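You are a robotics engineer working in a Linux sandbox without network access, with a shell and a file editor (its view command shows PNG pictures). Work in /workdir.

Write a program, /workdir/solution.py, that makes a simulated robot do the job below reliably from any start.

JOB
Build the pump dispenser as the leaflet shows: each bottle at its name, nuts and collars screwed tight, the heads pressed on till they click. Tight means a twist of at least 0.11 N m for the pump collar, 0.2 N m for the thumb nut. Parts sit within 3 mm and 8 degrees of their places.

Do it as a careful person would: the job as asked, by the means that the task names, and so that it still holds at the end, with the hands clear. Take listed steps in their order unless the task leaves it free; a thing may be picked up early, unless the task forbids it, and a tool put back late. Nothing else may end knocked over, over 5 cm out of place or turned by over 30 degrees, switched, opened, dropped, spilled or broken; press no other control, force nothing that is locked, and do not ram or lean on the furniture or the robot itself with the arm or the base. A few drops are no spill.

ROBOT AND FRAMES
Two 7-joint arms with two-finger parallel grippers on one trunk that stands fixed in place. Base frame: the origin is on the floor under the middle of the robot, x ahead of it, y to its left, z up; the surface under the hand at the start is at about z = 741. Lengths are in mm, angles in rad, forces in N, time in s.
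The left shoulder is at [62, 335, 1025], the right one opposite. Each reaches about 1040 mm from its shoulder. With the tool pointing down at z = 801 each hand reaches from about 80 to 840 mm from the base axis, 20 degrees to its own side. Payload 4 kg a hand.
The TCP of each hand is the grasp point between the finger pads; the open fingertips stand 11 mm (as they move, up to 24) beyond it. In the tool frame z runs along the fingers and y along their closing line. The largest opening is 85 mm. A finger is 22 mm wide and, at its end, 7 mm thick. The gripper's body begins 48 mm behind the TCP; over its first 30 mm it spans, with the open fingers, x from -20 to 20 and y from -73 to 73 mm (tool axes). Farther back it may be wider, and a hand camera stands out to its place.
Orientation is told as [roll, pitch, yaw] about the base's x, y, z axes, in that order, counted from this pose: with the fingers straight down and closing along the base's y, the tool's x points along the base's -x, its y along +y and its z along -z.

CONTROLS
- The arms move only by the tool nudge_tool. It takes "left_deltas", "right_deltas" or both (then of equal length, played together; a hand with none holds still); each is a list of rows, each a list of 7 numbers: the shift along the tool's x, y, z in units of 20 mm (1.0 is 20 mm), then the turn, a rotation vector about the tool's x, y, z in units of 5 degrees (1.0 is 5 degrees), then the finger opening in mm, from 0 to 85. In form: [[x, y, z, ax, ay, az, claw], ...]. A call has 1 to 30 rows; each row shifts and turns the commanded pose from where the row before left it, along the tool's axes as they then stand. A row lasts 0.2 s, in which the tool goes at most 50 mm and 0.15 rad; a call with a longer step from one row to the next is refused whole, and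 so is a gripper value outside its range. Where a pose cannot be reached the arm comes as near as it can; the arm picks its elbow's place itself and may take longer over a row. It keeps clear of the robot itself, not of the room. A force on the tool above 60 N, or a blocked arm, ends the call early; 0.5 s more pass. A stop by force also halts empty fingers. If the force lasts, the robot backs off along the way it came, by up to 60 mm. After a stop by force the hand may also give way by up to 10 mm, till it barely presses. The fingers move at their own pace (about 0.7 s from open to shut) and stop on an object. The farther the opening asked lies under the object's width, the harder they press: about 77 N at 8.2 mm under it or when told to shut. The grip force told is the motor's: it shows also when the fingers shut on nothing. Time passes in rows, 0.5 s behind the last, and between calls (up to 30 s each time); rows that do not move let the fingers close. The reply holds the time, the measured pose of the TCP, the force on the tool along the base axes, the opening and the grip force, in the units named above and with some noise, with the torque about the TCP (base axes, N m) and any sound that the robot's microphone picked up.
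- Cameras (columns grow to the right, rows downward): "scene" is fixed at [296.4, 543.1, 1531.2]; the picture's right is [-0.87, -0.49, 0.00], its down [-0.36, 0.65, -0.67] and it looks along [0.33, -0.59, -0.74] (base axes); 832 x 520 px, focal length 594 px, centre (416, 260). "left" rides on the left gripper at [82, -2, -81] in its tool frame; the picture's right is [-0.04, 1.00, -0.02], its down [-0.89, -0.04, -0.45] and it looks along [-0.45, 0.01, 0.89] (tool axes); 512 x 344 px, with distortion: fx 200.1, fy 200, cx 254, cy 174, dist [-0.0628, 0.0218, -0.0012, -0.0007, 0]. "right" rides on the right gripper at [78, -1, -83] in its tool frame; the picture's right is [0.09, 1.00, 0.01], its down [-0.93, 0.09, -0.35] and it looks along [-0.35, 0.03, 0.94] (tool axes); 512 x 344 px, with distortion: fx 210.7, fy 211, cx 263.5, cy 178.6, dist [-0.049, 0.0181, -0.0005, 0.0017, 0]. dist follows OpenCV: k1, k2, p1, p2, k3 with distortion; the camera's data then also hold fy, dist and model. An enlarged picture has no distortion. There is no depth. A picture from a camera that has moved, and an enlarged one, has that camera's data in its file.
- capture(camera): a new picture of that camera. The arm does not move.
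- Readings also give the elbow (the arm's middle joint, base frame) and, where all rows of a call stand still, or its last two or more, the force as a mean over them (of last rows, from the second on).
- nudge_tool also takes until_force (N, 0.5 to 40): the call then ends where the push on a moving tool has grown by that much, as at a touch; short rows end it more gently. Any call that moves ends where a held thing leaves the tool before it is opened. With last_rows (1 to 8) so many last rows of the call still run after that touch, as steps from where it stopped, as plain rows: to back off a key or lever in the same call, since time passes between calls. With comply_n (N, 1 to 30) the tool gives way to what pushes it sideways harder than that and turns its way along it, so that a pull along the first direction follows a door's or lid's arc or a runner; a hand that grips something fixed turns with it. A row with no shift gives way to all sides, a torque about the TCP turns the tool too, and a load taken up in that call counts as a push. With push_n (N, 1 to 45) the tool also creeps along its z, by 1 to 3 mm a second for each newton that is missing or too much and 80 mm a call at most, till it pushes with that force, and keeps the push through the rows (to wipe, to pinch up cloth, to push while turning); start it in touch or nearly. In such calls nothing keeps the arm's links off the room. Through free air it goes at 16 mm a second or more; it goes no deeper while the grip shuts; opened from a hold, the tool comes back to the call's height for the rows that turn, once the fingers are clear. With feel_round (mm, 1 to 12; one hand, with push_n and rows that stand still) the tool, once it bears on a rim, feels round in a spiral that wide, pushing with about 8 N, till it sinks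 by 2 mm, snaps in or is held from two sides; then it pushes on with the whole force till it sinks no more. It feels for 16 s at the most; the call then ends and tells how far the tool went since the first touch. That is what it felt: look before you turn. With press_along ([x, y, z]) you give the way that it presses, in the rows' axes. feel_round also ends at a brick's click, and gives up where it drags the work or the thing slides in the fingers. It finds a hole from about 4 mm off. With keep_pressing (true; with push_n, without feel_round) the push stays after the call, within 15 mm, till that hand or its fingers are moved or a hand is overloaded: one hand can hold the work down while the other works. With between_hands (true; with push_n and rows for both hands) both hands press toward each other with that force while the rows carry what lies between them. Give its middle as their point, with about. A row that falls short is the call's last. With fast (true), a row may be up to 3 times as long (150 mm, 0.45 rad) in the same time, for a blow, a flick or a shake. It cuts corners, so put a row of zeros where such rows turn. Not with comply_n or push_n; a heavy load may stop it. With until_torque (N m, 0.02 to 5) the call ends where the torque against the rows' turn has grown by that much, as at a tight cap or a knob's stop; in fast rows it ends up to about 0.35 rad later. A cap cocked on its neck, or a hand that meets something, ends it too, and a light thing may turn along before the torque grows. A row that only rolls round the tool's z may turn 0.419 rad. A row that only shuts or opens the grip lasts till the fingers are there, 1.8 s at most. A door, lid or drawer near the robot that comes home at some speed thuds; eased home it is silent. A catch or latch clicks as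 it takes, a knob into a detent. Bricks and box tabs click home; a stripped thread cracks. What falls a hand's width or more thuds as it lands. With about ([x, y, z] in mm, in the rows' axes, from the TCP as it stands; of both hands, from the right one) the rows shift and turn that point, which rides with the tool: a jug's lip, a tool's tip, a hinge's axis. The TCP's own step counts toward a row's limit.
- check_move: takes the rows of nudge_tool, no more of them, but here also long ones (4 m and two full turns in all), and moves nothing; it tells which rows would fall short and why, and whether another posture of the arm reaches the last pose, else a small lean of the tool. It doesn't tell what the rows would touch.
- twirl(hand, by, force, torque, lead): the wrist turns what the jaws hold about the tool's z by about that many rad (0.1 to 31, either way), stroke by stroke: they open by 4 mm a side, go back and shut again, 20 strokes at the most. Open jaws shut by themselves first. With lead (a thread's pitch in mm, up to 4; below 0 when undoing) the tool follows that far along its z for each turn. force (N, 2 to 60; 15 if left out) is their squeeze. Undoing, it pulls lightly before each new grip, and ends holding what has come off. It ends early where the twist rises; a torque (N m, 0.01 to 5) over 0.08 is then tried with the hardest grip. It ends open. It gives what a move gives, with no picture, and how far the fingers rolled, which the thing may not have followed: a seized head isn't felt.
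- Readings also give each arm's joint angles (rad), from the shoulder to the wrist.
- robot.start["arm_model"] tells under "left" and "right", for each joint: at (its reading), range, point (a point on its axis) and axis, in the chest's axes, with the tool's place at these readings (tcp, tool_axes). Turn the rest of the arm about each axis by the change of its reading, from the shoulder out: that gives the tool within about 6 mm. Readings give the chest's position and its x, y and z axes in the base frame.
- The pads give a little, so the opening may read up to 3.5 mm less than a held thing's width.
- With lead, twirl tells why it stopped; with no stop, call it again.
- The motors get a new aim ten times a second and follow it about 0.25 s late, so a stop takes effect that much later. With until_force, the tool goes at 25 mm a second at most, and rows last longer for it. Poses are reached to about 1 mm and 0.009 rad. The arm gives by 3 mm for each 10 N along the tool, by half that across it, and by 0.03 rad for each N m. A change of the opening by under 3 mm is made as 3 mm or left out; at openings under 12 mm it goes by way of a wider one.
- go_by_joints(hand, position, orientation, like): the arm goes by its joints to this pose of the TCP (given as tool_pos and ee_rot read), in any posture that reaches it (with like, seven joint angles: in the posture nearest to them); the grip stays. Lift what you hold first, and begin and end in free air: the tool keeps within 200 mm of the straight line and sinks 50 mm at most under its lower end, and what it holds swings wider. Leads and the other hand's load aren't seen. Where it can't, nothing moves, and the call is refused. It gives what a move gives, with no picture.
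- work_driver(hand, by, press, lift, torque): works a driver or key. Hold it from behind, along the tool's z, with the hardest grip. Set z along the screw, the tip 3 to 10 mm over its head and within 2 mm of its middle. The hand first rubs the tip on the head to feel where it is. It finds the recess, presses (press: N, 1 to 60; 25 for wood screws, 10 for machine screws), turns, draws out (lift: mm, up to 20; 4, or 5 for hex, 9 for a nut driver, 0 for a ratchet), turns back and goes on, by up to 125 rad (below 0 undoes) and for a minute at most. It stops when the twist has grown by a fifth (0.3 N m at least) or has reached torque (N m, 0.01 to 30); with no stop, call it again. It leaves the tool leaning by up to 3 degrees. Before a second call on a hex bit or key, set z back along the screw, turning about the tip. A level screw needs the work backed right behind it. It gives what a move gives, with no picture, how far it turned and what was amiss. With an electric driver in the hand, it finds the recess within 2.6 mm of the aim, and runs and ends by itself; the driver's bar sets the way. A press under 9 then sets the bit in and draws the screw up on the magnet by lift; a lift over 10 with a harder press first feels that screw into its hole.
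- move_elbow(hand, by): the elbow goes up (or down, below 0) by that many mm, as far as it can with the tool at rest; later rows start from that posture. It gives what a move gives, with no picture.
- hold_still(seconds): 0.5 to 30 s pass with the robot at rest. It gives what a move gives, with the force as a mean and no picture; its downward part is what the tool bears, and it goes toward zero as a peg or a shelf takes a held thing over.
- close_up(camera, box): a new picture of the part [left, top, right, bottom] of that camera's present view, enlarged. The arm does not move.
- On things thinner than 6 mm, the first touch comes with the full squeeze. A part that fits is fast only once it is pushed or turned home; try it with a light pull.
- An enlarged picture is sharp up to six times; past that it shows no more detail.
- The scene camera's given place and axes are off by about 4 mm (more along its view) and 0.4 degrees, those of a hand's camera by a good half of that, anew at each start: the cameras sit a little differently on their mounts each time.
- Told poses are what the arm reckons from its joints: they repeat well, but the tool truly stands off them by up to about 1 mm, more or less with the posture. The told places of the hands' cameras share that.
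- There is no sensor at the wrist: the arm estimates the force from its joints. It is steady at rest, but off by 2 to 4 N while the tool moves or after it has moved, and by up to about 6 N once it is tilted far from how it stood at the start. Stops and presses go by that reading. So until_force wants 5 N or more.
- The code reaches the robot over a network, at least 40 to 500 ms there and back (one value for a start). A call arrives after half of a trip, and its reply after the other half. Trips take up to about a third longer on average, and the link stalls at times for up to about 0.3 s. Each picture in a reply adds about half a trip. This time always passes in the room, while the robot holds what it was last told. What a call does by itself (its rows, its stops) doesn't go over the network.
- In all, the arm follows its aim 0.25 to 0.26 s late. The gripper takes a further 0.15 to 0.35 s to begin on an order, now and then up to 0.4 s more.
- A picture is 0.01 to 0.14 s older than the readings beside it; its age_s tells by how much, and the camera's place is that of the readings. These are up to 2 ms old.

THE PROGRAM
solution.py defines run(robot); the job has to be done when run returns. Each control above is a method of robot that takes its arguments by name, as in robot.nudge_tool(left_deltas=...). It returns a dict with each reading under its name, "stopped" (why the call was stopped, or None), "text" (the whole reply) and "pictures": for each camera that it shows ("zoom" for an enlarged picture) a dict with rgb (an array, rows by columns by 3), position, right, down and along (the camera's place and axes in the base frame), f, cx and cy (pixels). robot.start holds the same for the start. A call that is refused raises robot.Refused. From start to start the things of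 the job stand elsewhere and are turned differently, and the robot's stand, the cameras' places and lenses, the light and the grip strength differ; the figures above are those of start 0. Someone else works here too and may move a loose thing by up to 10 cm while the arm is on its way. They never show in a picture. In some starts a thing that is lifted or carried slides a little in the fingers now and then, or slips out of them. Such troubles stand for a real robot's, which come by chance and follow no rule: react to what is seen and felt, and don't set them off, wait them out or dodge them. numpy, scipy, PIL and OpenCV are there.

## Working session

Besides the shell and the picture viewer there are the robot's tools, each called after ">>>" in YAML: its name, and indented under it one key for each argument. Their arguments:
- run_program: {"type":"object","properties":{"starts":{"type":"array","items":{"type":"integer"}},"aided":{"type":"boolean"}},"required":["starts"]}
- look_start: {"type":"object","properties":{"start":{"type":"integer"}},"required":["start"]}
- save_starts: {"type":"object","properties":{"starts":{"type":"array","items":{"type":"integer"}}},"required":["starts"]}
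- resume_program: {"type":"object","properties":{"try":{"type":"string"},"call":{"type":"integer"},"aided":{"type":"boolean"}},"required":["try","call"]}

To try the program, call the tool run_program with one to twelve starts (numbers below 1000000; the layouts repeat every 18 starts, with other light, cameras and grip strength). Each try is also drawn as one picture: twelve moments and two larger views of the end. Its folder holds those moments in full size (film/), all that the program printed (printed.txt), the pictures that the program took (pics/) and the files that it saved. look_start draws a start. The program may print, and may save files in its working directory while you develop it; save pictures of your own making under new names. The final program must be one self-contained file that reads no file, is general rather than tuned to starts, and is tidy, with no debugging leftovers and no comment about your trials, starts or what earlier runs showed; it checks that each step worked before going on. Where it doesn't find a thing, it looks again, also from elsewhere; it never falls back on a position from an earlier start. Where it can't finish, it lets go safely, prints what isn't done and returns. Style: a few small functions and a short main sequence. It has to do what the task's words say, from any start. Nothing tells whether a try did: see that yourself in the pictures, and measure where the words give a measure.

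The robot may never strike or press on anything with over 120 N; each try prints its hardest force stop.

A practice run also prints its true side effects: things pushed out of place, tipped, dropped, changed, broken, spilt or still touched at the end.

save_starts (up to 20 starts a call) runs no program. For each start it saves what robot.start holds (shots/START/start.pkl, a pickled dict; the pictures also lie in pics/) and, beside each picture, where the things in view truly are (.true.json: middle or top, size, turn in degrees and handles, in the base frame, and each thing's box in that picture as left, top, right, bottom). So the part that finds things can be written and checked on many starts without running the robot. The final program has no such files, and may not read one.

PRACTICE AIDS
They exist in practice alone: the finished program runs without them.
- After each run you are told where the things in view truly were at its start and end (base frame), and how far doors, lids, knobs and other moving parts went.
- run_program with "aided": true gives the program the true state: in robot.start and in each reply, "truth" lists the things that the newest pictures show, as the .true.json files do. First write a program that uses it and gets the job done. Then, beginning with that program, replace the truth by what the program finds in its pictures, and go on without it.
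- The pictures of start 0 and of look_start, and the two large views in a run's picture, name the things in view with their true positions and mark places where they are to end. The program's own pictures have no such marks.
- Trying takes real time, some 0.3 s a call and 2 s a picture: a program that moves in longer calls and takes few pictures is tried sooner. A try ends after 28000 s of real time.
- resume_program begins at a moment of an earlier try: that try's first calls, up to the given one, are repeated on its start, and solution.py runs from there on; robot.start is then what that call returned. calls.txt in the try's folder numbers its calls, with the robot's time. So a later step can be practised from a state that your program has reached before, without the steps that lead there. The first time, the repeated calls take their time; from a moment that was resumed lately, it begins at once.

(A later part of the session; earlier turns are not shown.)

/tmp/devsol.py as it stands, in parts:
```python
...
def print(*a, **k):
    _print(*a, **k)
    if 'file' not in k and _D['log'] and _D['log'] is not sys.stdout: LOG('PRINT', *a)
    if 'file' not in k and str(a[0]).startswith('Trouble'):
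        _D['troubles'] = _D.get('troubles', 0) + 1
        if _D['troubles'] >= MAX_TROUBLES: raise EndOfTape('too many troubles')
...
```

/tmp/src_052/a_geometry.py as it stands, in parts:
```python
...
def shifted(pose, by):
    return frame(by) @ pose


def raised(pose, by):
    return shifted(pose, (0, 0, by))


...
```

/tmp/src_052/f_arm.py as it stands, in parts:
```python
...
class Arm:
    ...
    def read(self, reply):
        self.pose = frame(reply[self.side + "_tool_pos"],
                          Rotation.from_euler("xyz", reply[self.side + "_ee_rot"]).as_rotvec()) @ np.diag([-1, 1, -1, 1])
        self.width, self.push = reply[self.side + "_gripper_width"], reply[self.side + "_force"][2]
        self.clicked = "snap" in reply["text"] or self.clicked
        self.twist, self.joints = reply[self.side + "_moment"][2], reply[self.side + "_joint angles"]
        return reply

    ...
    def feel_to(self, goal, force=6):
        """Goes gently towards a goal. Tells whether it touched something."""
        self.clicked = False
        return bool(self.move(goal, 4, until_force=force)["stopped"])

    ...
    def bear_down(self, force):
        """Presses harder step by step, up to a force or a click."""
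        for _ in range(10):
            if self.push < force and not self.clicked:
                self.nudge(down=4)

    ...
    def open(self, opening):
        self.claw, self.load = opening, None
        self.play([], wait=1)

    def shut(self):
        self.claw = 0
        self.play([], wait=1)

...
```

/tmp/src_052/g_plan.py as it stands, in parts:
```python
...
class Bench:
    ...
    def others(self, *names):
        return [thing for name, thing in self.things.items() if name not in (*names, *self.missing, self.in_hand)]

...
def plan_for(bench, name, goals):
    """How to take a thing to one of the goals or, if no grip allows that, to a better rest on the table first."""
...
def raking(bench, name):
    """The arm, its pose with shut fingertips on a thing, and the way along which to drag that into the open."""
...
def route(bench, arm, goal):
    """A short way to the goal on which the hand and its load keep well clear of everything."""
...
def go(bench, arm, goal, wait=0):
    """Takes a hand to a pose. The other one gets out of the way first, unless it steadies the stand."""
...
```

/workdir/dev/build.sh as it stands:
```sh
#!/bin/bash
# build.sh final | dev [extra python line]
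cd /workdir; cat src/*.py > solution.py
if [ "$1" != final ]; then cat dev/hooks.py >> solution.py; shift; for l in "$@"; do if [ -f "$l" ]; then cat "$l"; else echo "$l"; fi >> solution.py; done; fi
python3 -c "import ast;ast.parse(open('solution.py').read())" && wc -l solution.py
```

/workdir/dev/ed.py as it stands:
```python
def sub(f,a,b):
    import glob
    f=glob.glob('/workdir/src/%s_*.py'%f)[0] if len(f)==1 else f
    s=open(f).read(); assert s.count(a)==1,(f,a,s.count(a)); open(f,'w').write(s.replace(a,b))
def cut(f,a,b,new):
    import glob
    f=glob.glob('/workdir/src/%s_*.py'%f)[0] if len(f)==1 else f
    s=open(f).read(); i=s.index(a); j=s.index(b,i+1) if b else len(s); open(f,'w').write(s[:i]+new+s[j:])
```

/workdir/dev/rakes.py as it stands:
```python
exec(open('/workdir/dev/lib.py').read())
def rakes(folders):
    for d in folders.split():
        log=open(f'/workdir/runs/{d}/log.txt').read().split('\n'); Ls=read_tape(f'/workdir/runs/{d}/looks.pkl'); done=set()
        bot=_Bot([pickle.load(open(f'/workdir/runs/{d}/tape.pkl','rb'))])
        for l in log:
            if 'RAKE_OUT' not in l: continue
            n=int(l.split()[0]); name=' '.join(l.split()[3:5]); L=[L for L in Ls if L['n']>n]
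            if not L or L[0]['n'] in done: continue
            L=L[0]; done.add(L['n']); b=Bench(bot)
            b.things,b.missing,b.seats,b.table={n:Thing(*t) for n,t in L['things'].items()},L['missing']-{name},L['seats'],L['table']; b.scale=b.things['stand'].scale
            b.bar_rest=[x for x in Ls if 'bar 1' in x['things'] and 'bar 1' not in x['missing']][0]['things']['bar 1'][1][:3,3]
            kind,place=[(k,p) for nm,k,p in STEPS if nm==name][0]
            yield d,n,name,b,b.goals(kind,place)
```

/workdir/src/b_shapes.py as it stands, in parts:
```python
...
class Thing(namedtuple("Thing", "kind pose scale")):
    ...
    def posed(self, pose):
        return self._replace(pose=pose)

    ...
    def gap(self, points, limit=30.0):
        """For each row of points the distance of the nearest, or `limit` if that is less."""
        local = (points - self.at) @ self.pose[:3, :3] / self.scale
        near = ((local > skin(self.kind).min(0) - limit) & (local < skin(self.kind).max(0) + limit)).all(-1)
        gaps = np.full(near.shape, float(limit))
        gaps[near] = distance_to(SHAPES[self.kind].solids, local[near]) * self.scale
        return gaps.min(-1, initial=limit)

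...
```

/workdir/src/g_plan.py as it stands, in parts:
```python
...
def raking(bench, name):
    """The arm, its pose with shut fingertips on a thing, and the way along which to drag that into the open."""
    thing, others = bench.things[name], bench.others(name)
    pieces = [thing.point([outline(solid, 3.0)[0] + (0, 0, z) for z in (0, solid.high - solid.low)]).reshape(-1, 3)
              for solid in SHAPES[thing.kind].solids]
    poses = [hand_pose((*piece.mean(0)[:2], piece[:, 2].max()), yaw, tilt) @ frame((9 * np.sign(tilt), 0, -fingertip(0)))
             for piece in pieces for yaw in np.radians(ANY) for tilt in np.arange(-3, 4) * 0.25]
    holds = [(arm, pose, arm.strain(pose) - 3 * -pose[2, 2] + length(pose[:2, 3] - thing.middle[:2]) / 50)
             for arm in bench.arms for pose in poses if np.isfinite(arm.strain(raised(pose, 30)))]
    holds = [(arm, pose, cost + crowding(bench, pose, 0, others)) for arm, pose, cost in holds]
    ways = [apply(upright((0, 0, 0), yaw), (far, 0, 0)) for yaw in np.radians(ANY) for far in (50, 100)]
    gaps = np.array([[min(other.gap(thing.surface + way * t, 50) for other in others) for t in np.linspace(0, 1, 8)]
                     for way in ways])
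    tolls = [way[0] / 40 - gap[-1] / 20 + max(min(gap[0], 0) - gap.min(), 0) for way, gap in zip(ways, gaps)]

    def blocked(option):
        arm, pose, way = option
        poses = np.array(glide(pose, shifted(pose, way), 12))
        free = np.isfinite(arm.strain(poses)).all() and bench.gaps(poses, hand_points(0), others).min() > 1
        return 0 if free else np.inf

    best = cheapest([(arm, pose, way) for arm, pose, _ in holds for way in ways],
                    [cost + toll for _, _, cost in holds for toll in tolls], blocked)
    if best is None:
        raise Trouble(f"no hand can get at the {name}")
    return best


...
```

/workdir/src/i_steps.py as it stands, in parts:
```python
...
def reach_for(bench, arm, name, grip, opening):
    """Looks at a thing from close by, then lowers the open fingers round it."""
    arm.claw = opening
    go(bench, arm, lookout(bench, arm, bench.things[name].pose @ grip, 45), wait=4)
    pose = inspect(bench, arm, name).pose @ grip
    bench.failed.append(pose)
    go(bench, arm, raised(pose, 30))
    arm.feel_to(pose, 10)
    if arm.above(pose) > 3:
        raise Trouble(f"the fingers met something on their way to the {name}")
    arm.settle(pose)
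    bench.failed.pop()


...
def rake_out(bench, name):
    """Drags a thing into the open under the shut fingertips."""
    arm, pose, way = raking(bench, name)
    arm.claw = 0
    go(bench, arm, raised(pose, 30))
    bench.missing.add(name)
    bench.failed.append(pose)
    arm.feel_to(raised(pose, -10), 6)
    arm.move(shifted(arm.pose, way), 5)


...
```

View /tmp/a.png

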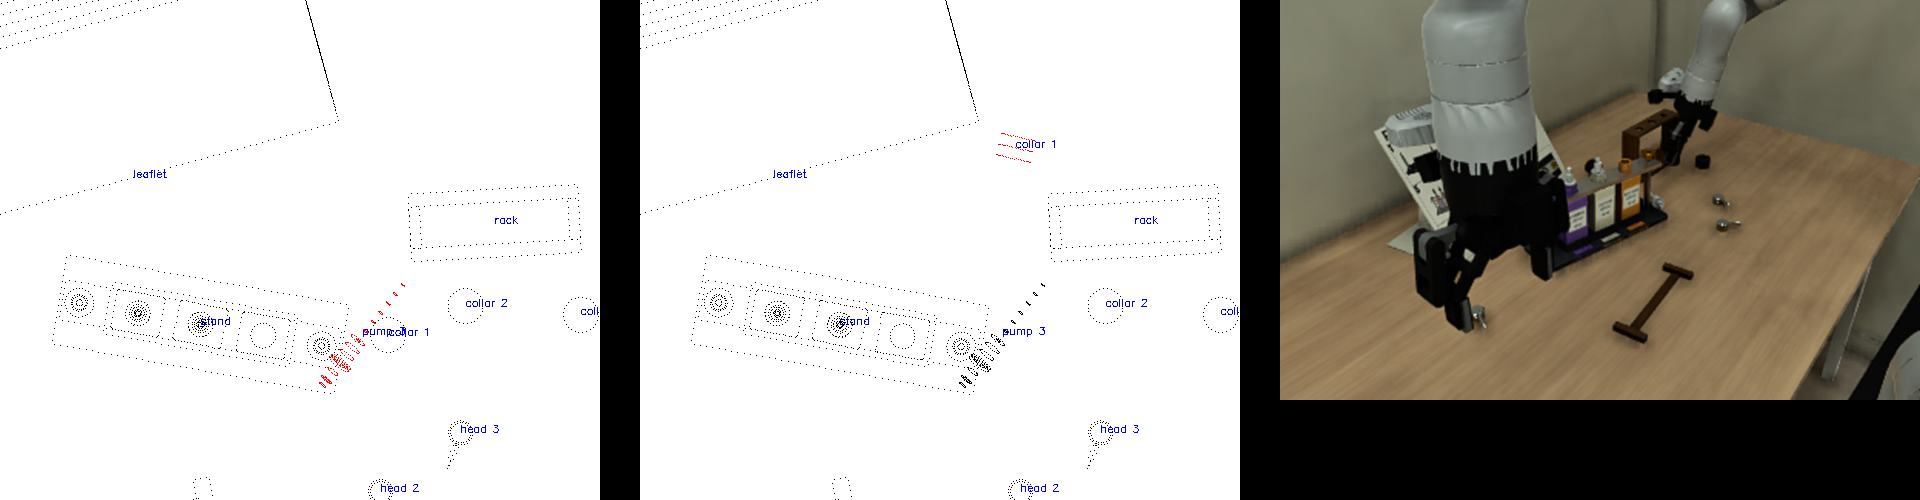

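```bash
cd /workdir; cat > /tmp/e.py <<'EOF'
exec(open('dev/ed.py').read())
sub('g','''    gaps = np.array([[min(other.gap(thing.surface + way * t, 50) for other in others) for t in np.linspace(0, 1, 8)]
''','''    large = [other for other in others if other.kind not in ("nut", "collar", "head")]
    gaps = np.array([[min(other.gap(thing.surface + way * t, 60) for other in large) for t in np.linspace(0, 1, 8)]
''')
sub('i','''    arm.claw = 0
    go(bench, arm, raised(pose, 30))
    bench.missing.add(name)
    bench.failed.append(pose)
    arm.feel_to(raised(pose, -10), 6)
''','''    bench.failed.append(pose)
    arm.shut()
    go(bench, arm, raised(pose, 30))
    bench.missing.add(name)
    arm.feel_to(raised(pose, -10))
    arm.bear_down(4)
''')
EOF
python3 /tmp/e.py; cat > /tmp/t.py <<'EOF'
exec(open('/workdir/dev/rakes.py').read())
for d,n,name,b,goals in rakes('051_start1005 052_start1000 052_start1001'):
    t=b.things[name]; o=b.others(name)
    if n in (622,673,1042,1098,1155): continue
    print(d,n,name,t.middle,end=' ')
    t0=time.time()
    try:
        arm,pose,way=raking(b,name); print('     ',arm.side,pose[:3,3],'tilt %.0f'%np.degrees(np.arccos(-pose[2,2])),way,'%.0fs'%(time.time()-t0),end=' ')
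        arm.width=arm.claw=0; arm.pose=arm.home; arm.joints=[0]*7; print('route',len(route(b,arm,raised(pose,30))),end=' ')
        b.things[name]=t.posed(shifted(t.pose,way)); print('then plan',plan_for(b,name,goals)[0] is not None)
    except Trouble as e: print('     ',e)
EOF
python3 /tmp/t.py
```

```text
051_start1005 280 head 1 [462.1 -33.2 748.2]       left [461.2 -33.3 783. ] tilt 0 [-100.    0.    0.] 12s route 18 then plan True
051_start1005 886 head 1 [441.8  -9.6 748.5]       left [440.9  -9.4 783.6] tilt 0 [-100.    0.    0.] 9s route 17 then plan False
052_start1000 280 bottle 2 [766.4 -26.2 760.1]       right [757.1 -26.9 813.7] tilt 14 [ 0. 50.  0.] 2s route 26 then plan True
052_start1000 521 bar 1 [594.4 -54.2 741.5]       right [596.8 -55.6 771.7] tilt 14 [-50.  -86.6   0. ] 3s route 20 then plan True
052_start1000 572 bar 1 [595.7  -7.4 740.6]       left [597.7  -5.4 770.5] tilt 14 [-35.4 -35.4   0. ] 3s route 18 then plan True
052_start1000 722 bar 1 [599.6 -49.2 740.8]       right [601.6 -51.2 771. ] tilt 14 [-50.  -86.6   0. ] 3s route 18 then plan True
052_start1000 986 pump 1 [626.1 -21.1 744. ]       right [624.5  -0.2 778.7] tilt 29 [-100.    0.    0.] 7s route 21 then plan True
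052_start1000 1222 pump 1 [625.8 -25.4 743.5]       right [623.8  -4.6 779.4] tilt 29 [-25.9  96.6   0. ] 7s route 21 then plan True
052_start1001 954 pump 3 [ 665.1 -112.7  751.1]       right [615.3 -83.8 793.7] tilt 43 [-96.6 -25.9   0. ] 6s route 16 then plan True
052_start1001 1020 collar 1 [ 852.1 -125.9  751.9]       no hand can get at the collar 1
```

```bash
cd /workdir; cp -r src /tmp/src_053; dev/build.sh dev "MAX_TROUBLES=14"; cat dev/sum.sh dev/ht.py; df -h /workdir | tail -1; du -sh runs; nproc; free -g | head -2
```

```text
1946 solution.py
#!/bin/bash
# sum.sh folder [from-call] [to-call]
awk -v a=${2:-0} -v b=${3:-99999} '$1+0>=a && $1+0<=b || $1+0==0' /workdir/runs/$1/log.txt | grep -E "DROP|TRUTH|Trouble|DONE|GAVE|suspects|PICK|SET_|END|Error|RAKE|REFUSED| ! " | grep -v "on purpose" | sed -E 's/  */ /g; s/^ ?([0-9]+) [0-9.]+/\1/; s/([0-9]{2})\.[0-9]/\1/g; s/(refill|dip tube) //; s/(\|[^|]*)\|.*/\1/' | cut -c1-150
exec(open('/workdir/dev/lib.py').read())
import re
for d in sys.argv[1:]:
    t=read_tape(f'/workdir/runs/{d}/tape.pkl'); L=open(f'/workdir/runs/{d}/log.txt').read().split('\n')
    for j,l in enumerate(L):
        if 'heard: snap' not in l: continue
        i=int(l.split()[0]); pick=[x for x in L[:j] if 'PICK_UP head' in x][-1].split()[4:]; s=pick[1]; r=t[i][2]
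        k=next(k for k in range(i,len(t)) if t[k][0]=='close_up'); p=np.array(r[s+'_tool_pos'])
        h=min((x for x in t[k][2]['truth'] if 'head' in x['name']),key=lambda x:length(np.array(x['centre'])[:2]-p[:2]))
        arm=Arm(_Bot(t),s); arm.read(r); f=np.array(r[s+'_force']); m=np.array(r[s+'_moment'])
        o=next(k for k in range(i,len(t)) if t[k][1].get(s+'_deltas',[[0]])[-1][-1]>0); f2=np.array(t[o-1][2][s+'_force'])
        if h['tilt']>=int(os.environ.get('MIN',0)) or f[2]>20: print(d[:3],d[9:],i,*pick,'TILT',h['tilt'],'F tool',(f@arm.pose[:3,:3]).round(),'release',(f2@arm.pose[:3,:3]).round(),'w',r[s+'_gripper_width'])
        else: print('.',end='')
/dev/vda        252G   11G   72G  13% /
8.1G	runs
2
               total        used        free      shared  buff/cache   available
Mem:               3           0           3           0           0           3
```

>>> run_program:
  starts: [1012,1013,1014,1015,1016,1017,1018,1019,1020,1021,1022,1023]
  aided: true

```text
start 1012: the program ran to its end; ended at 1716 s after 624 calls; force stops 0; side effects: none; picture: runs/053_start1012/film.png
truly, at the start (base frame, mm): dispenser stand middle [697.0, -41.0, 814.0], turned -85.0 degrees; shampoo refill bottle middle [686.0, 323.0, 809.0], turned 118.0 degrees; dip tube pump middle [751.0, -325.0, 825.0], turned -35.0 degrees; conditioner refill bottle middle [767.0, 141.0, 809.0], turned 90.0 degrees; dip tube pump middle [760.0, -375.0, 825.0], turned 76.0 degrees; body wash refill bottle middle [750.0, 220.0, 809.0], turned -89.0 degrees; dip tube pump middle [769.0, -425.0, 825.0], turned 157.0 degrees; locking bar middle [473.0, 74.0, 763.0], turned -137.0 degrees; pump collar middle [598.0, 81.0, 757.0], turned -127.0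 degrees; pump head middle [603.0, -242.0, 754.0], turned -91.0 degrees; pump collar middle [623.0, -341.0, 757.0], turned -102.0 degrees; pump head middle [484.0, -204.0, 754.0], turned -113.0 degrees; pump collar middle [618.0, -419.0, 757.0], turned -131.0 degrees; pump head middle [505.0, -382.0, 754.0], turned -94.0 degrees; thumb nut middle [581.0, -157.0, 753.0], turned -98.0 degrees; thumb nut middle [715.0, 144.0, 753.0], turned -128.0 degrees
truly, at the end (base frame, mm): dispenser stand middle [672.0, -34.0, 814.0], turned -92.0 degrees; shampoo refill bottle middle [674.0, 30.0, 824.0], turned 88.0 degrees; conditioner refill bottle middle [672.0, -34.0, 824.0], turned 88.0 degrees; dip tube pump middle [672.0, -33.0, 850.0], turned 118.0 degrees; body wash refill bottle middle [670.0, -97.0, 824.0], turned -92.0 degrees; locking bar middle [672.0, -34.0, 866.0], turned -92.0 degrees; pump collar middle [674.0, 30.0, 882.0], turned -15.0 degrees; pump head middle [659.0, -33.0, 916.0], turned -91.0 degrees; pump collar middle [672.0, -34.0, 882.0], turned -20.0 degrees; pump head middle [662.0, 31.0, 916.0], turned -89.0 degrees; pump collar middle [670.0, -97.0, 882.0], turned -34.0 degrees; pump head middle [656.0, -96.0, 916.0], turned -93.0 degrees; thumb nut middle [668.0, -157.0, 877.0], turned 175.0 degrees; thumb nut middle [675.0, 89.0, 877.0], turned 130.0 degrees; pump rack middle [760.0, -375.0, 804.0], turned -80.0 degrees
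The dispenser is built.

start 1013: the program ran to its end; ended at 2058 s after 714 calls; force stops 0; side effects: none; picture: runs/053_start1013/film.png
truly, at the start (base frame, mm): dispenser stand middle [696.0, -121.0, 797.0], turned -106.0 degrees; shampoo refill bottle middle [808.0, 138.0, 793.0], turned 110.0 degrees; dip tube pump middle [764.0, -330.0, 807.0], turned 112.0 degrees; conditioner refill bottle middle [899.0, 200.0, 793.0], turned -146.0 degrees; dip tube pump middle [746.0, -375.0, 807.0], turned -159.0 degrees; body wash refill bottle middle [837.0, 42.0, 793.0], turned 79.0 degrees; dip tube pump middle [729.0, -421.0, 807.0], turned 154.0 degrees; locking bar middle [543.0, 102.0, 748.0], turned -95.0 degrees; pump collar middle [658.0, -298.0, 743.0], turned -99.0 degrees; pump head middle [519.0, -222.0, 740.0], turned -66.0 degrees; pump collar middle [519.0, -398.0, 743.0], turned -81.0 degrees; pump head middle [564.0, -276.0, 740.0], turned -93.0 degrees; pump collar middle [678.0, 124.0, 743.0], turned -112.0 degrees; pump head middle [631.0, -441.0, 740.0], turned 53.0 degrees; thumb nut middle [655.0, -393.0, 739.0], turned -88.0 degrees; thumb nut middle [685.0, 248.0, 739.0], turned -94.0 degrees
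truly, at the end (base frame, mm): dispenser stand middle [655.0, -90.0, 797.0], turned -85.0 degrees; shampoo refill bottle middle [649.0, -29.0, 807.0], turned 95.0 degrees; dip tube pump middle [648.0, -29.0, 832.0], turned 133.0 degrees; conditioner refill bottle middle [655.0, -89.0, 807.0], turned -85.0 degrees; dip tube pump middle [655.0, -89.0, 832.0], turned -148.0 degrees; body wash refill bottle middle [661.0, -150.0, 807.0], turned 94.0 degrees; locking bar middle [656.0, -90.0, 847.0], turned -85.0 degrees; pump collar middle [655.0, -89.0, 863.0], turned 71.0 degrees; pump head middle [636.0, -30.0, 895.0], turned -85.0 degrees; pump collar middle [661.0, -150.0, 863.0], turned 121.0 degrees; pump head middle [642.0, -90.0, 895.0], turned -86.0 degrees; pump collar middle [649.0, -29.0, 863.0], turned 75.0 degrees; pump head middle [649.0, -151.0, 895.0], turned -83.0 degrees; thumb nut middle [666.0, -207.0, 858.0], turned -116.0 degrees; thumb nut middle [645.0, 27.0, 858.0], turned 155.0 degrees; pump rack middle [746.0, -374.0, 788.0], turned -111.0 degrees
Trouble: the collar 3 is not where it was
The dispenser is built.

start 1014: the program ran to its end; ended at 1538 s after 580 calls; force stops 0; side effects: none; picture: runs/053_start1014/film.png
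truly, at the start (base frame, mm): dispenser stand middle [722.0, -103.0, 801.0], turned -110.0 degrees; shampoo refill bottle middle [749.0, 102.0, 796.0], turned -75.0 degrees; dip tube pump middle [790.0, -297.0, 812.0], turned 160.0 degrees; conditioner refill bottle middle [786.0, 256.0, 796.0], turned 88.0 degrees; dip tube pump middle [773.0, -345.0, 812.0], turned 175.0 degrees; body wash refill bottle middle [862.0, 273.0, 796.0], turned 93.0 degrees; dip tube pump middle [757.0, -394.0, 812.0], turned 152.0 degrees; locking bar middle [607.0, 153.0, 748.0], turned 88.0 degrees; pump collar middle [691.0, 108.0, 743.0], turned -91.0 degrees; pump head middle [527.0, -233.0, 741.0], turned -98.0 degrees; pump collar middle [712.0, -293.0, 743.0], turned -113.0 degrees; pump head middle [586.0, -309.0, 741.0], turned -79.0 degrees; pump collar middle [647.0, -458.0, 743.0], turned -127.0 degrees; pump head middle [726.0, 271.0, 741.0], turned 51.0 degrees; thumb nut middle [572.0, -166.0, 740.0], turned -89.0 degrees; thumb nut middle [500.0, -408.0, 740.0], turned -108.0 degrees
truly, at the end (base frame, mm): dispenser stand middle [657.0, -76.0, 801.0], turned -86.0 degrees; shampoo refill bottle middle [653.0, -11.0, 811.0], turned -86.0 degrees; dip tube pump middle [654.0, -10.0, 838.0], turned -153.0 degrees; conditioner refill bottle middle [658.0, -76.0, 811.0], turned 94.0 degrees; dip tube pump middle [658.0, -76.0, 838.0], turned -161.0 degrees; body wash refill bottle middle [662.0, -139.0, 811.0], turned 93.0 degrees; dip tube pump middle [662.0, -140.0, 838.0], turned 177.0 degrees; locking bar middle [658.0, -76.0, 854.0], turned 94.0 degrees; pump collar middle [653.0, -11.0, 870.0], turned 111.0 degrees; pump head middle [644.0, -78.0, 905.0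], turned -85.0 degrees; pump collar middle [658.0, -76.0, 870.0], turned 78.0 degrees; pump head middle [649.0, -141.0, 905.0], turned -86.0 degrees; pump collar middle [662.0, -139.0, 870.0], turned 94.0 degrees; pump head middle [641.0, -10.0, 905.0], turned -89.0 degrees; thumb nut middle [648.0, 48.0, 865.0], turned -11.0 degrees; thumb nut middle [666.0, -200.0, 865.0], turned -38.0 degrees
The dispenser is built.

start 1015: the program ran to its end; ended at 2391 s after 831 calls; force stops 0; side effects: none; picture: runs/053_start1015/film.png
truly, at the start (base frame, mm): dispenser stand middle [698.0, -95.0, 797.0], turned -98.0 degrees; shampoo refill bottle middle [735.0, 98.0, 793.0], turned -101.0 degrees; dip tube pump middle [776.0, -328.0, 807.0], turned 115.0 degrees; conditioner refill bottle middle [809.0, 151.0, 793.0], turned 105.0 degrees; dip tube pump middle [761.0, -372.0, 807.0], turned 65.0 degrees; body wash refill bottle middle [688.0, 220.0, 793.0], turned 64.0 degrees; dip tube pump middle [746.0, -415.0, 807.0], turned -109.0 degrees; locking bar middle [546.0, 137.0, 748.0], turned 65.0 degrees; pump collar middle [605.0, -195.0, 745.0], turned -105.0 degrees; pump head middle [515.0, -237.0, 743.0], turned -99.0 degrees; pump collar middle [744.0, 155.0, 745.0], turned -102.0 degrees; pump head middle [648.0, -321.0, 743.0], turned 122.0 degrees; pump collar middle [567.0, -415.0, 745.0], turned -105.0 degrees; pump head middle [661.0, -414.0, 743.0], turned 78.0 degrees; thumb nut middle [648.0, 123.0, 742.0], turned -116.0 degrees; thumb nut middle [547.0, -353.0, 742.0], turned -121.0 degrees
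truly, at the end (base frame, mm): dispenser stand middle [659.0, -83.0, 797.0], turned -91.0 degrees; shampoo refill bottle middle [660.0, -25.0, 806.0], turned -91.0 degrees; dip tube pump middle [660.0, -26.0, 830.0], turned 125.0 degrees; conditioner refill bottle middle [659.0, -82.0, 806.0], turned 89.0 degrees; dip tube pump middle [659.0, -82.0, 830.0], turned 90.0 degrees; body wash refill bottle middle [659.0, -140.0, 806.0], turned 89.0 degrees; dip tube pump middle [659.0, -140.0, 830.0], turned -130.0 degrees; locking bar middle [659.0, -83.0, 844.0], turned 89.0 degrees; pump collar middle [659.0, -82.0, 859.0], turned 146.0 degrees; pump head middle [648.0, -26.0, 890.0], turned -90.0 degrees; pump collar middle [660.0, -25.0, 859.0], turned 156.0 degrees; pump head middle [647.0, -82.0, 890.0], turned -89.0 degrees; pump collar middle [659.0, -140.0, 859.0], turned 172.0 degrees; pump head middle [647.0, -140.0, 890.0], turned -89.0 degrees; thumb nut middle [661.0, 29.0, 855.0], turned -117.0 degrees; thumb nut middle [658.0, -194.0, 855.0], turned -145.0 degrees
Trouble: the pump is no longer held
Trouble: not to be seen: pump 2
Trouble: not to be seen: pump 2
Trouble: not to be seen: pump 2
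The dispenser is built.

start 1016: the program ran to its end; ended at 1862 s after 590 calls; force stops 0; side effects: none; picture: runs/053_start1016/film.png
truly, at the start (base frame, mm): dispenser stand middle [676.0, -45.0, 804.0], turned -105.0 degrees; shampoo refill bottle middle [759.0, 106.0, 800.0], turned -106.0 degrees; dip tube pump middle [794.0, -330.0, 814.0], turned -97.0 degrees; conditioner refill bottle middle [835.0, 270.0, 800.0], turned -110.0 degrees; dip tube pump middle [770.0, -370.0, 814.0], turned 104.0 degrees; body wash refill bottle middle [751.0, 207.0, 800.0], turned -132.0 degrees; dip tube pump middle [746.0, -409.0, 814.0], turned -39.0 degrees; locking bar middle [477.0, 94.0, 758.0], turned 129.0 degrees; pump collar middle [671.0, -256.0, 752.0], turned -76.0 degrees; pump head middle [621.0, 272.0, 749.0], turned -67.0 degrees; pump collar middle [613.0, -304.0, 752.0], turned -62.0 degrees; pump head middle [549.0, -345.0, 749.0], turned -76.0 degrees; pump collar middle [612.0, -395.0, 752.0], turned -86.0 degrees; pump head middle [416.0, -273.0, 749.0], turned -84.0 degrees; thumb nut middle [658.0, 144.0, 748.0], turned -88.0 degrees; thumb nut middle [503.0, -135.0, 748.0], turned -93.0 degrees
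truly, at the end (base frame, mm): dispenser stand middle [657.0, -38.0, 804.0], turned -102.0 degrees; shampoo refill bottle middle [669.0, 18.0, 813.0], turned -103.0 degrees; dip tube pump middle [669.0, 17.0, 837.0], turned -66.0 degrees; conditioner refill bottle middle [657.0, -39.0, 813.0], turned -103.0 degrees; dip tube pump middle [657.0, -39.0, 837.0], turned 135.0 degrees; body wash refill bottle middle [645.0, -94.0, 813.0], turned -102.0 degrees; dip tube pump middle [645.0, -95.0, 837.0], turned -9.0 degrees; locking bar middle [657.0, -38.0, 851.0], turned 78.0 degrees; pump collar middle [669.0, 18.0, 866.0], turned -141.0 degrees; pump head middle [657.0, 20.0, 898.0], turned -102.0 degrees; pump collar middle [657.0, -39.0, 866.0], turned -142.0 degrees; pump head middle [633.0, -92.0, 897.0], turned -102.0 degrees; pump collar middle [645.0, -94.0, 866.0], turned -164.0 degrees; pump head middle [645.0, -37.0, 898.0], turned -103.0 degrees; thumb nut middle [681.0, 71.0, 862.0], turned 129.0 degrees; thumb nut middle [634.0, -148.0, 862.0], turned 129.0 degrees
The dispenser is built.

start 1017: the program ran to its end; ended at 1554 s after 606 calls; force stops 0; side effects: none; picture: runs/053_start1017/film.png
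truly, at the start (base frame, mm): dispenser stand middle [677.0, -52.0, 815.0], turned -99.0 degrees; shampoo refill bottle middle [628.0, 172.0, 810.0], turned -101.0 degrees; dip tube pump middle [712.0, -325.0, 825.0], turned 94.0 degrees; conditioner refill bottle middle [677.0, 252.0, 810.0], turned -118.0 degrees; dip tube pump middle [718.0, -375.0, 825.0], turned 33.0 degrees; body wash refill bottle middle [753.0, 152.0, 810.0], turned -112.0 degrees; dip tube pump middle [724.0, -424.0, 825.0], turned 45.0 degrees; locking bar middle [522.0, 126.0, 763.0], turned -88.0 degrees; pump collar middle [779.0, 76.0, 759.0], turned -112.0 degrees; pump head middle [591.0, -245.0, 756.0], turned -110.0 degrees; pump collar middle [679.0, 160.0, 759.0], turned -80.0 degrees; pump head middle [486.0, -249.0, 756.0], turned -78.0 degrees; pump collar middle [605.0, -390.0, 759.0], turned -98.0 degrees; pump head middle [670.0, -240.0, 756.0], turned 109.0 degrees; thumb nut middle [749.0, -204.0, 755.0], turned -90.0 degrees; thumb nut middle [570.0, -202.0, 755.0], turned -79.0 degrees
truly, at the end (base frame, mm): dispenser stand middle [664.0, -44.0, 815.0], turned -91.0 degrees; shampoo refill bottle middle [666.0, 18.0, 824.0], turned -92.0 degrees; dip tube pump middle [666.0, 17.0, 849.0], turned 123.0 degrees; conditioner refill bottle middle [665.0, -44.0, 824.0], turned -92.0 degrees; dip tube pump middle [665.0, -43.0, 849.0], turned 60.0 degrees; body wash refill bottle middle [663.0, -105.0, 824.0], turned -92.0 degrees; dip tube pump middle [663.0, -105.0, 849.0], turned 74.0 degrees; locking bar middle [664.0, -43.0, 865.0], turned -91.0 degrees; pump collar middle [665.0, -44.0, 881.0], turned 81.0 degrees; pump head middle [650.0, -104.0, 914.0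], turned -92.0 degrees; pump collar middle [666.0, 18.0, 881.0], turned 113.0 degrees; pump head middle [652.0, -43.0, 914.0], turned -92.0 degrees; pump collar middle [663.0, -105.0, 881.0], turned 140.0 degrees; pump head middle [653.0, 18.0, 914.0], turned -92.0 degrees; thumb nut middle [662.0, -163.0, 876.0], turned 164.0 degrees; thumb nut middle [667.0, 76.0, 876.0], turned -150.0 degrees
The dispenser is built.

start 1018: the program ran to its end; ended at 2197 s after 756 calls; force stops 0; side effects: none; picture: runs/053_start1018/film.png
truly, at the start (base frame, mm): dispenser stand middle [721.0, -41.0, 797.0], turned -93.0 degrees; shampoo refill bottle middle [737.0, 167.0, 793.0], turned -72.0 degrees; dip tube pump middle [747.0, -260.0, 806.0], turned 174.0 degrees; conditioner refill bottle middle [649.0, 376.0, 793.0], turned -118.0 degrees; dip tube pump middle [745.0, -305.0, 806.0], turned -70.0 degrees; body wash refill bottle middle [803.0, 266.0, 793.0], turned -52.0 degrees; dip tube pump middle [743.0, -350.0, 806.0], turned 136.0 degrees; locking bar middle [459.0, 182.0, 747.0], turned 105.0 degrees; pump collar middle [670.0, -198.0, 746.0], turned -101.0 degrees; pump head middle [550.0, -77.0, 744.0], turned -110.0 degrees; pump collar middle [640.0, -257.0, 746.0], turned -101.0 degrees; pump head middle [552.0, -270.0, 744.0], turned -69.0 degrees; pump collar middle [682.0, -362.0, 746.0], turned -108.0 degrees; pump head middle [629.0, 181.0, 744.0], turned 79.0 degrees; thumb nut middle [627.0, -208.0, 743.0], turned -62.0 degrees; thumb nut middle [590.0, 290.0, 743.0], turned -103.0 degrees
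truly, at the end (base frame, mm): dispenser stand middle [690.0, -51.0, 797.0], turned -92.0 degrees; shampoo refill bottle middle [691.0, 6.0, 806.0], turned -92.0 degrees; conditioner refill bottle middle [690.0, -51.0, 806.0], turned -92.0 degrees; dip tube pump middle [689.0, -51.0, 829.0], turned -40.0 degrees; body wash refill bottle middle [688.0, -107.0, 806.0], turned -92.0 degrees; locking bar middle [690.0, -51.0, 843.0], turned 88.0 degrees; pump collar middle [691.0, 6.0, 858.0], turned -102.0 degrees; pump head middle [677.0, -51.0, 888.0], turned -90.0 degrees; pump collar middle [690.0, -51.0, 858.0], turned -59.0 degrees; pump head middle [677.0, -108.0, 888.0], turned -91.0 degrees; pump collar middle [688.0, -107.0, 858.0], turned -66.0 degrees; pump head middle [679.0, 6.0, 888.0], turned -90.0 degrees; thumb nut middle [687.0, -159.0, 853.0], turned 9.0 degrees; thumb nut middle [693.0, 58.0, 853.0], turned -72.0 degrees; bar rest middle [481.0, 186.0, 742.0], turned -109.0 degrees
Trouble: the bottle is no longer held
Trouble: the nut 1 is not where it was
The dispenser is built.

start 1019: the program ran to its end; ended at 1902 s after 650 calls; force stops 0; side effects: none; picture: runs/053_start1019/film.png
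truly, at the start (base frame, mm): dispenser stand middle [700.0, 56.0, 804.0], turned -88.0 degrees; shampoo refill bottle middle [725.0, 357.0, 799.0], turned 120.0 degrees; dip tube pump middle [774.0, -195.0, 815.0], turned -27.0 degrees; conditioner refill bottle middle [634.0, 257.0, 799.0], turned 122.0 degrees; dip tube pump middle [776.0, -245.0, 815.0], turned 101.0 degrees; body wash refill bottle middle [730.0, 456.0, 799.0], turned -68.0 degrees; dip tube pump middle [779.0, -296.0, 815.0], turned 116.0 degrees; locking bar middle [480.0, 104.0, 751.0], turned -76.0 degrees; pump collar middle [654.0, -136.0, 747.0], turned -82.0 degrees; pump head middle [499.0, -141.0, 744.0], turned -46.0 degrees; pump collar middle [693.0, -216.0, 747.0], turned -58.0 degrees; pump head middle [655.0, 352.0, 744.0], turned -109.0 degrees; pump collar middle [685.0, -331.0, 747.0], turned -101.0 degrees; pump head middle [591.0, -156.0, 744.0], turned -76.0 degrees; thumb nut middle [571.0, 295.0, 743.0], turned -101.0 degrees; thumb nut middle [479.0, -245.0, 743.0], turned -103.0 degrees
truly, at the end (base frame, mm): dispenser stand middle [687.0, 45.0, 804.0], turned -105.0 degrees; shampoo refill bottle middle [705.0, 106.0, 814.0], turned 74.0 degrees; conditioner refill bottle middle [687.0, 44.0, 814.0], turned 75.0 degrees; body wash refill bottle middle [670.0, -17.0, 814.0], turned -105.0 degrees; dip tube pump middle [669.0, -18.0, 840.0], turned 144.0 degrees; locking bar middle [687.0, 45.0, 856.0], turned -106.0 degrees; pump collar middle [705.0, 106.0, 872.0], turned -163.0 degrees; pump head middle [673.0, 47.0, 906.0], turned -102.0 degrees; pump collar middle [687.0, 44.0, 872.0], turned -80.0 degrees; pump head middle [692.0, 110.0, 906.0], turned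 -103.0 degrees; pump collar middle [670.0, -17.0, 872.0], turned -93.0 degrees; pump head middle [657.0, -14.0, 906.0], turned -106.0 degrees; thumb nut middle [720.0, 163.0, 867.0], turned 7.0 degrees; thumb nut middle [654.0, -74.0, 867.0], turned 31.0 degrees
Trouble: the stand is not where it was
The dispenser is built.

start 1020: the program ran to its end; ended at 2843 s after 998 calls; force stops 0; side effects: none; picture: runs/053_start1020/film.png
truly, at the start (base frame, mm): dispenser stand middle [712.0, 81.0, 795.0], turned -101.0 degrees; shampoo refill bottle middle [595.0, 439.0, 790.0], turned -135.0 degrees; dip tube pump middle [852.0, -134.0, 804.0], turned -19.0 degrees; conditioner refill bottle middle [692.0, 411.0, 790.0], turned -96.0 degrees; dip tube pump middle [848.0, -181.0, 804.0], turned 128.0 degrees; body wash refill bottle middle [724.0, 267.0, 790.0], turned -43.0 degrees; dip tube pump middle [843.0, -228.0, 804.0], turned -163.0 degrees; locking bar middle [503.0, 249.0, 743.0], turned 59.0 degrees; pump collar middle [742.0, -224.0, 742.0], turned -96.0 degrees; pump head middle [731.0, -164.0, 739.0], turned 127.0 degrees; pump collar middle [568.0, -77.0, 742.0], turned -87.0 degrees; pump head middle [621.0, 240.0, 739.0], turned -80.0 degrees; pump collar middle [676.0, -203.0, 742.0], turned -88.0 degrees; pump head middle [453.0, -165.0, 739.0], turned -106.0 degrees; thumb nut middle [613.0, 299.0, 738.0], turned -63.0 degrees; thumb nut middle [468.0, -95.0, 738.0], turned -64.0 degrees
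truly, at the end (base frame, mm): dispenser stand middle [693.0, 64.0, 795.0], turned -117.0 degrees; shampoo refill bottle middle [720.0, 116.0, 804.0], turned -117.0 degrees; dip tube pump middle [720.0, 116.0, 828.0], turned -3.0 degrees; conditioner refill bottle middle [693.0, 63.0, 804.0], turned -117.0 degrees; dip tube pump middle [693.0, 63.0, 828.0], turned 160.0 degrees; body wash refill bottle middle [666.0, 11.0, 804.0], turned -117.0 degrees; dip tube pump middle [665.0, 11.0, 828.0], turned -149.0 degrees; locking bar middle [693.0, 63.0, 842.0], turned -117.0 degrees; pump collar middle [666.0, 11.0, 858.0], turned 107.0 degrees; pump head middle [654.0, 17.0, 889.0], turned -118.0 degrees; pump collar middle [720.0, 116.0, 858.0], turned 147.0 degrees; pump head middle [709.0, 121.0, 889.0], turned -116.0 degrees; pump collar middle [693.0, 63.0, 858.0], turned 160.0 degrees; pump head middle [683.0, 68.0, 889.0], turned -118.0 degrees; thumb nut middle [745.0, 165.0, 853.0], turned -44.0 degrees; thumb nut middle [641.0, -38.0, 853.0], turned -41.0 degrees
Trouble: the stand is not where it was
Trouble: the stand is not where it was
Trouble: the bar 1 does not go into its place
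Trouble: the bar 1 is not where it was
Trouble: the bar 1 is not where it was
Trouble: the bar 1 is not where it was
Trouble: the bar 1 is not where it was
Trouble: the bar 1 is not where it was
The dispenser is built.

start 1021: the program ran to its end; ended at 1715 s after 619 calls; force stops 0; side effects: none; picture: runs/053_start1021/film.png
truly, at the start (base frame, mm): dispenser stand middle [695.0, 36.0, 809.0], turned -103.0 degrees; shampoo refill bottle middle [662.0, 299.0, 804.0], turned -80.0 degrees; dip tube pump middle [827.0, -238.0, 818.0], turned -127.0 degrees; conditioner refill bottle middle [727.0, 363.0, 804.0], turned -67.0 degrees; dip tube pump middle [800.0, -275.0, 818.0], turned 69.0 degrees; body wash refill bottle middle [636.0, 427.0, 804.0], turned -124.0 degrees; dip tube pump middle [772.0, -312.0, 818.0], turned 85.0 degrees; locking bar middle [479.0, 155.0, 763.0], turned 94.0 degrees; pump collar middle [571.0, -108.0, 757.0], turned -64.0 degrees; pump head middle [479.0, -97.0, 754.0], turned -75.0 degrees; pump collar middle [632.0, -133.0, 757.0], turned -119.0 degrees; pump head middle [673.0, -170.0, 754.0], turned -59.0 degrees; pump collar middle [648.0, -284.0, 757.0], turned -127.0 degrees; pump head middle [581.0, -336.0, 754.0], turned -85.0 degrees; thumb nut middle [615.0, 193.0, 754.0], turned -102.0 degrees; thumb nut middle [554.0, 181.0, 754.0], turned -83.0 degrees
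truly, at the end (base frame, mm): dispenser stand middle [700.0, 31.0, 809.0], turned -113.0 degrees; shampoo refill bottle middle [723.0, 85.0, 818.0], turned -113.0 degrees; conditioner refill bottle middle [700.0, 30.0, 818.0], turned -113.0 degrees; body wash refill bottle middle [677.0, -22.0, 818.0], turned -113.0 degrees; locking bar middle [700.0, 31.0, 855.0], turned 67.0 degrees; pump collar middle [723.0, 85.0, 870.0], turned -47.0 degrees; pump head middle [712.0, 89.0, 901.0], turned -112.0 degrees; pump collar middle [700.0, 30.0, 870.0], turned -134.0 degrees; pump head middle [689.0, 34.0, 901.0], turned -113.0 degrees; pump collar middle [677.0, -22.0, 870.0], turned -95.0 degrees; pump head middle [666.0, -17.0, 902.0], turned -114.0 degrees; thumb nut middle [743.0, 134.0, 866.0], turned -149.0 degrees; thumb nut middle [657.0, -71.0, 866.0], turned -109.0 degrees; bar rest middle [463.0, 158.0, 753.0], turned -81.0 degrees
The dispenser is built.

start 1022: the program ran to its end; ended at 2125 s after 836 calls; force stops 0; side effects: none; picture: runs/053_start1022/film.png
truly, at the start (base frame, mm): dispenser stand middle [738.0, -151.0, 793.0], turned -102.0 degrees; shampoo refill bottle middle [788.0, 33.0, 788.0], turned -79.0 degrees; dip tube pump middle [780.0, -434.0, 802.0], turned -149.0 degrees; conditioner refill bottle middle [834.0, 139.0, 788.0], turned -91.0 degrees; dip tube pump middle [749.0, -467.0, 802.0], turned -121.0 degrees; body wash refill bottle middle [709.0, 240.0, 788.0], turned -112.0 degrees; dip tube pump middle [718.0, -499.0, 802.0], turned -35.0 degrees; locking bar middle [557.0, 123.0, 748.0], turned -96.0 degrees; pump collar middle [696.0, 170.0, 742.0], turned -123.0 degrees; pump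 head middle [609.0, -162.0, 740.0], turned -101.0 degrees; pump collar middle [630.0, -373.0, 742.0], turned -95.0 degrees; pump head middle [598.0, -215.0, 740.0], turned -100.0 degrees; pump collar middle [665.0, -463.0, 742.0], turned -84.0 degrees; pump head middle [683.0, -341.0, 740.0], turned -81.0 degrees; thumb nut middle [703.0, 90.0, 739.0], turned -112.0 degrees; thumb nut middle [613.0, -466.0, 739.0], turned -101.0 degrees
truly, at the end (base frame, mm): dispenser stand middle [650.0, -103.0, 793.0], turned -82.0 degrees; shampoo refill bottle middle [643.0, -47.0, 802.0], turned -82.0 degrees; dip tube pump middle [643.0, -46.0, 825.0], turned -128.0 degrees; conditioner refill bottle middle [650.0, -103.0, 802.0], turned -82.0 degrees; dip tube pump middle [650.0, -102.0, 825.0], turned -90.0 degrees; body wash refill bottle middle [657.0, -159.0, 802.0], turned -82.0 degrees; locking bar middle [650.0, -103.0, 839.0], turned -82.0 degrees; pump collar middle [643.0, -47.0, 853.0], turned -30.0 degrees; pump head middle [631.0, -48.0, 883.0], turned -81.0 degrees; pump collar middle [650.0, -103.0, 853.0], turned 40.0 degrees; pump head middle [638.0, -103.0, 883.0], turned -84.0 degrees; pump collar middle [657.0, -159.0, 853.0], turned 90.0 degrees; pump head middle [645.0, -160.0, 883.0], turned -83.0 degrees; thumb nut middle [635.0, 5.0, 849.0], turned -21.0 degrees; thumb nut middle [665.0, -211.0, 849.0], turned 17.0 degrees; pump rack middle [749.0, -466.0, 784.0], turned -133.0 degrees
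Trouble: the bottle 3 does not go into its place
Trouble: the head is no longer held
The dispenser is built.

start 1023: the program ran to its end; ended at 1759 s after 683 calls; force stops 0; side effects: none; picture: runs/053_start1023/film.png
truly, at the start (base frame, mm): dispenser stand middle [716.0, -114.0, 799.0], turned -123.0 degrees; shampoo refill bottle middle [838.0, 254.0, 795.0], turned -137.0 degrees; dip tube pump middle [752.0, -370.0, 808.0], turned 170.0 degrees; conditioner refill bottle middle [831.0, 55.0, 795.0], turned -85.0 degrees; dip tube pump middle [748.0, -414.0, 808.0], turned 28.0 degrees; body wash refill bottle middle [738.0, 237.0, 795.0], turned -73.0 degrees; dip tube pump middle [744.0, -458.0, 808.0], turned 99.0 degrees; locking bar middle [504.0, 84.0, 755.0], turned -130.0 degrees; pump collar middle [543.0, -165.0, 749.0], turned -107.0 degrees; pump head middle [556.0, -286.0, 747.0], turned -126.0 degrees; pump collar middle [692.0, 54.0, 749.0], turned -97.0 degrees; pump head middle [752.0, -297.0, 747.0], turned -169.0 degrees; pump collar middle [694.0, -317.0, 749.0], turned -94.0 degrees; pump head middle [654.0, -442.0, 747.0], turned -120.0 degrees; thumb nut middle [469.0, -272.0, 746.0], turned -152.0 degrees; thumb nut middle [713.0, 125.0, 746.0], turned -143.0 degrees
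truly, at the end (base frame, mm): dispenser stand middle [631.0, -103.0, 799.0], turned -114.0 degrees; shampoo refill bottle middle [653.0, -52.0, 808.0], turned -114.0 degrees; dip tube pump middle [653.0, -52.0, 830.0], turned -164.0 degrees; conditioner refill bottle middle [631.0, -103.0, 808.0], turned -114.0 degrees; dip tube pump middle [631.0, -103.0, 830.0], turned 54.0 degrees; body wash refill bottle middle [608.0, -154.0, 808.0], turned -114.0 degrees; dip tube pump middle [608.0, -154.0, 830.0], turned 129.0 degrees; locking bar middle [630.0, -103.0, 844.0], turned -114.0 degrees; pump collar middle [631.0, -103.0, 859.0], turned -122.0 degrees; pump head middle [643.0, -47.0, 888.0], turned -115.0 degrees; pump collar middle [653.0, -52.0, 859.0], turned -113.0 degrees; pump head middle [620.0, -98.0, 888.0], turned -113.0 degrees; pump collar middle [608.0, -154.0, 859.0], turned -81.0 degrees; pump head middle [597.0, -150.0, 888.0], turned -113.0 degrees; thumb nut middle [588.0, -201.0, 854.0], turned -178.0 degrees; thumb nut middle [674.0, -5.0, 854.0], turned -155.0 degrees
Trouble: the nut is no longer held
The dispenser is built.
```

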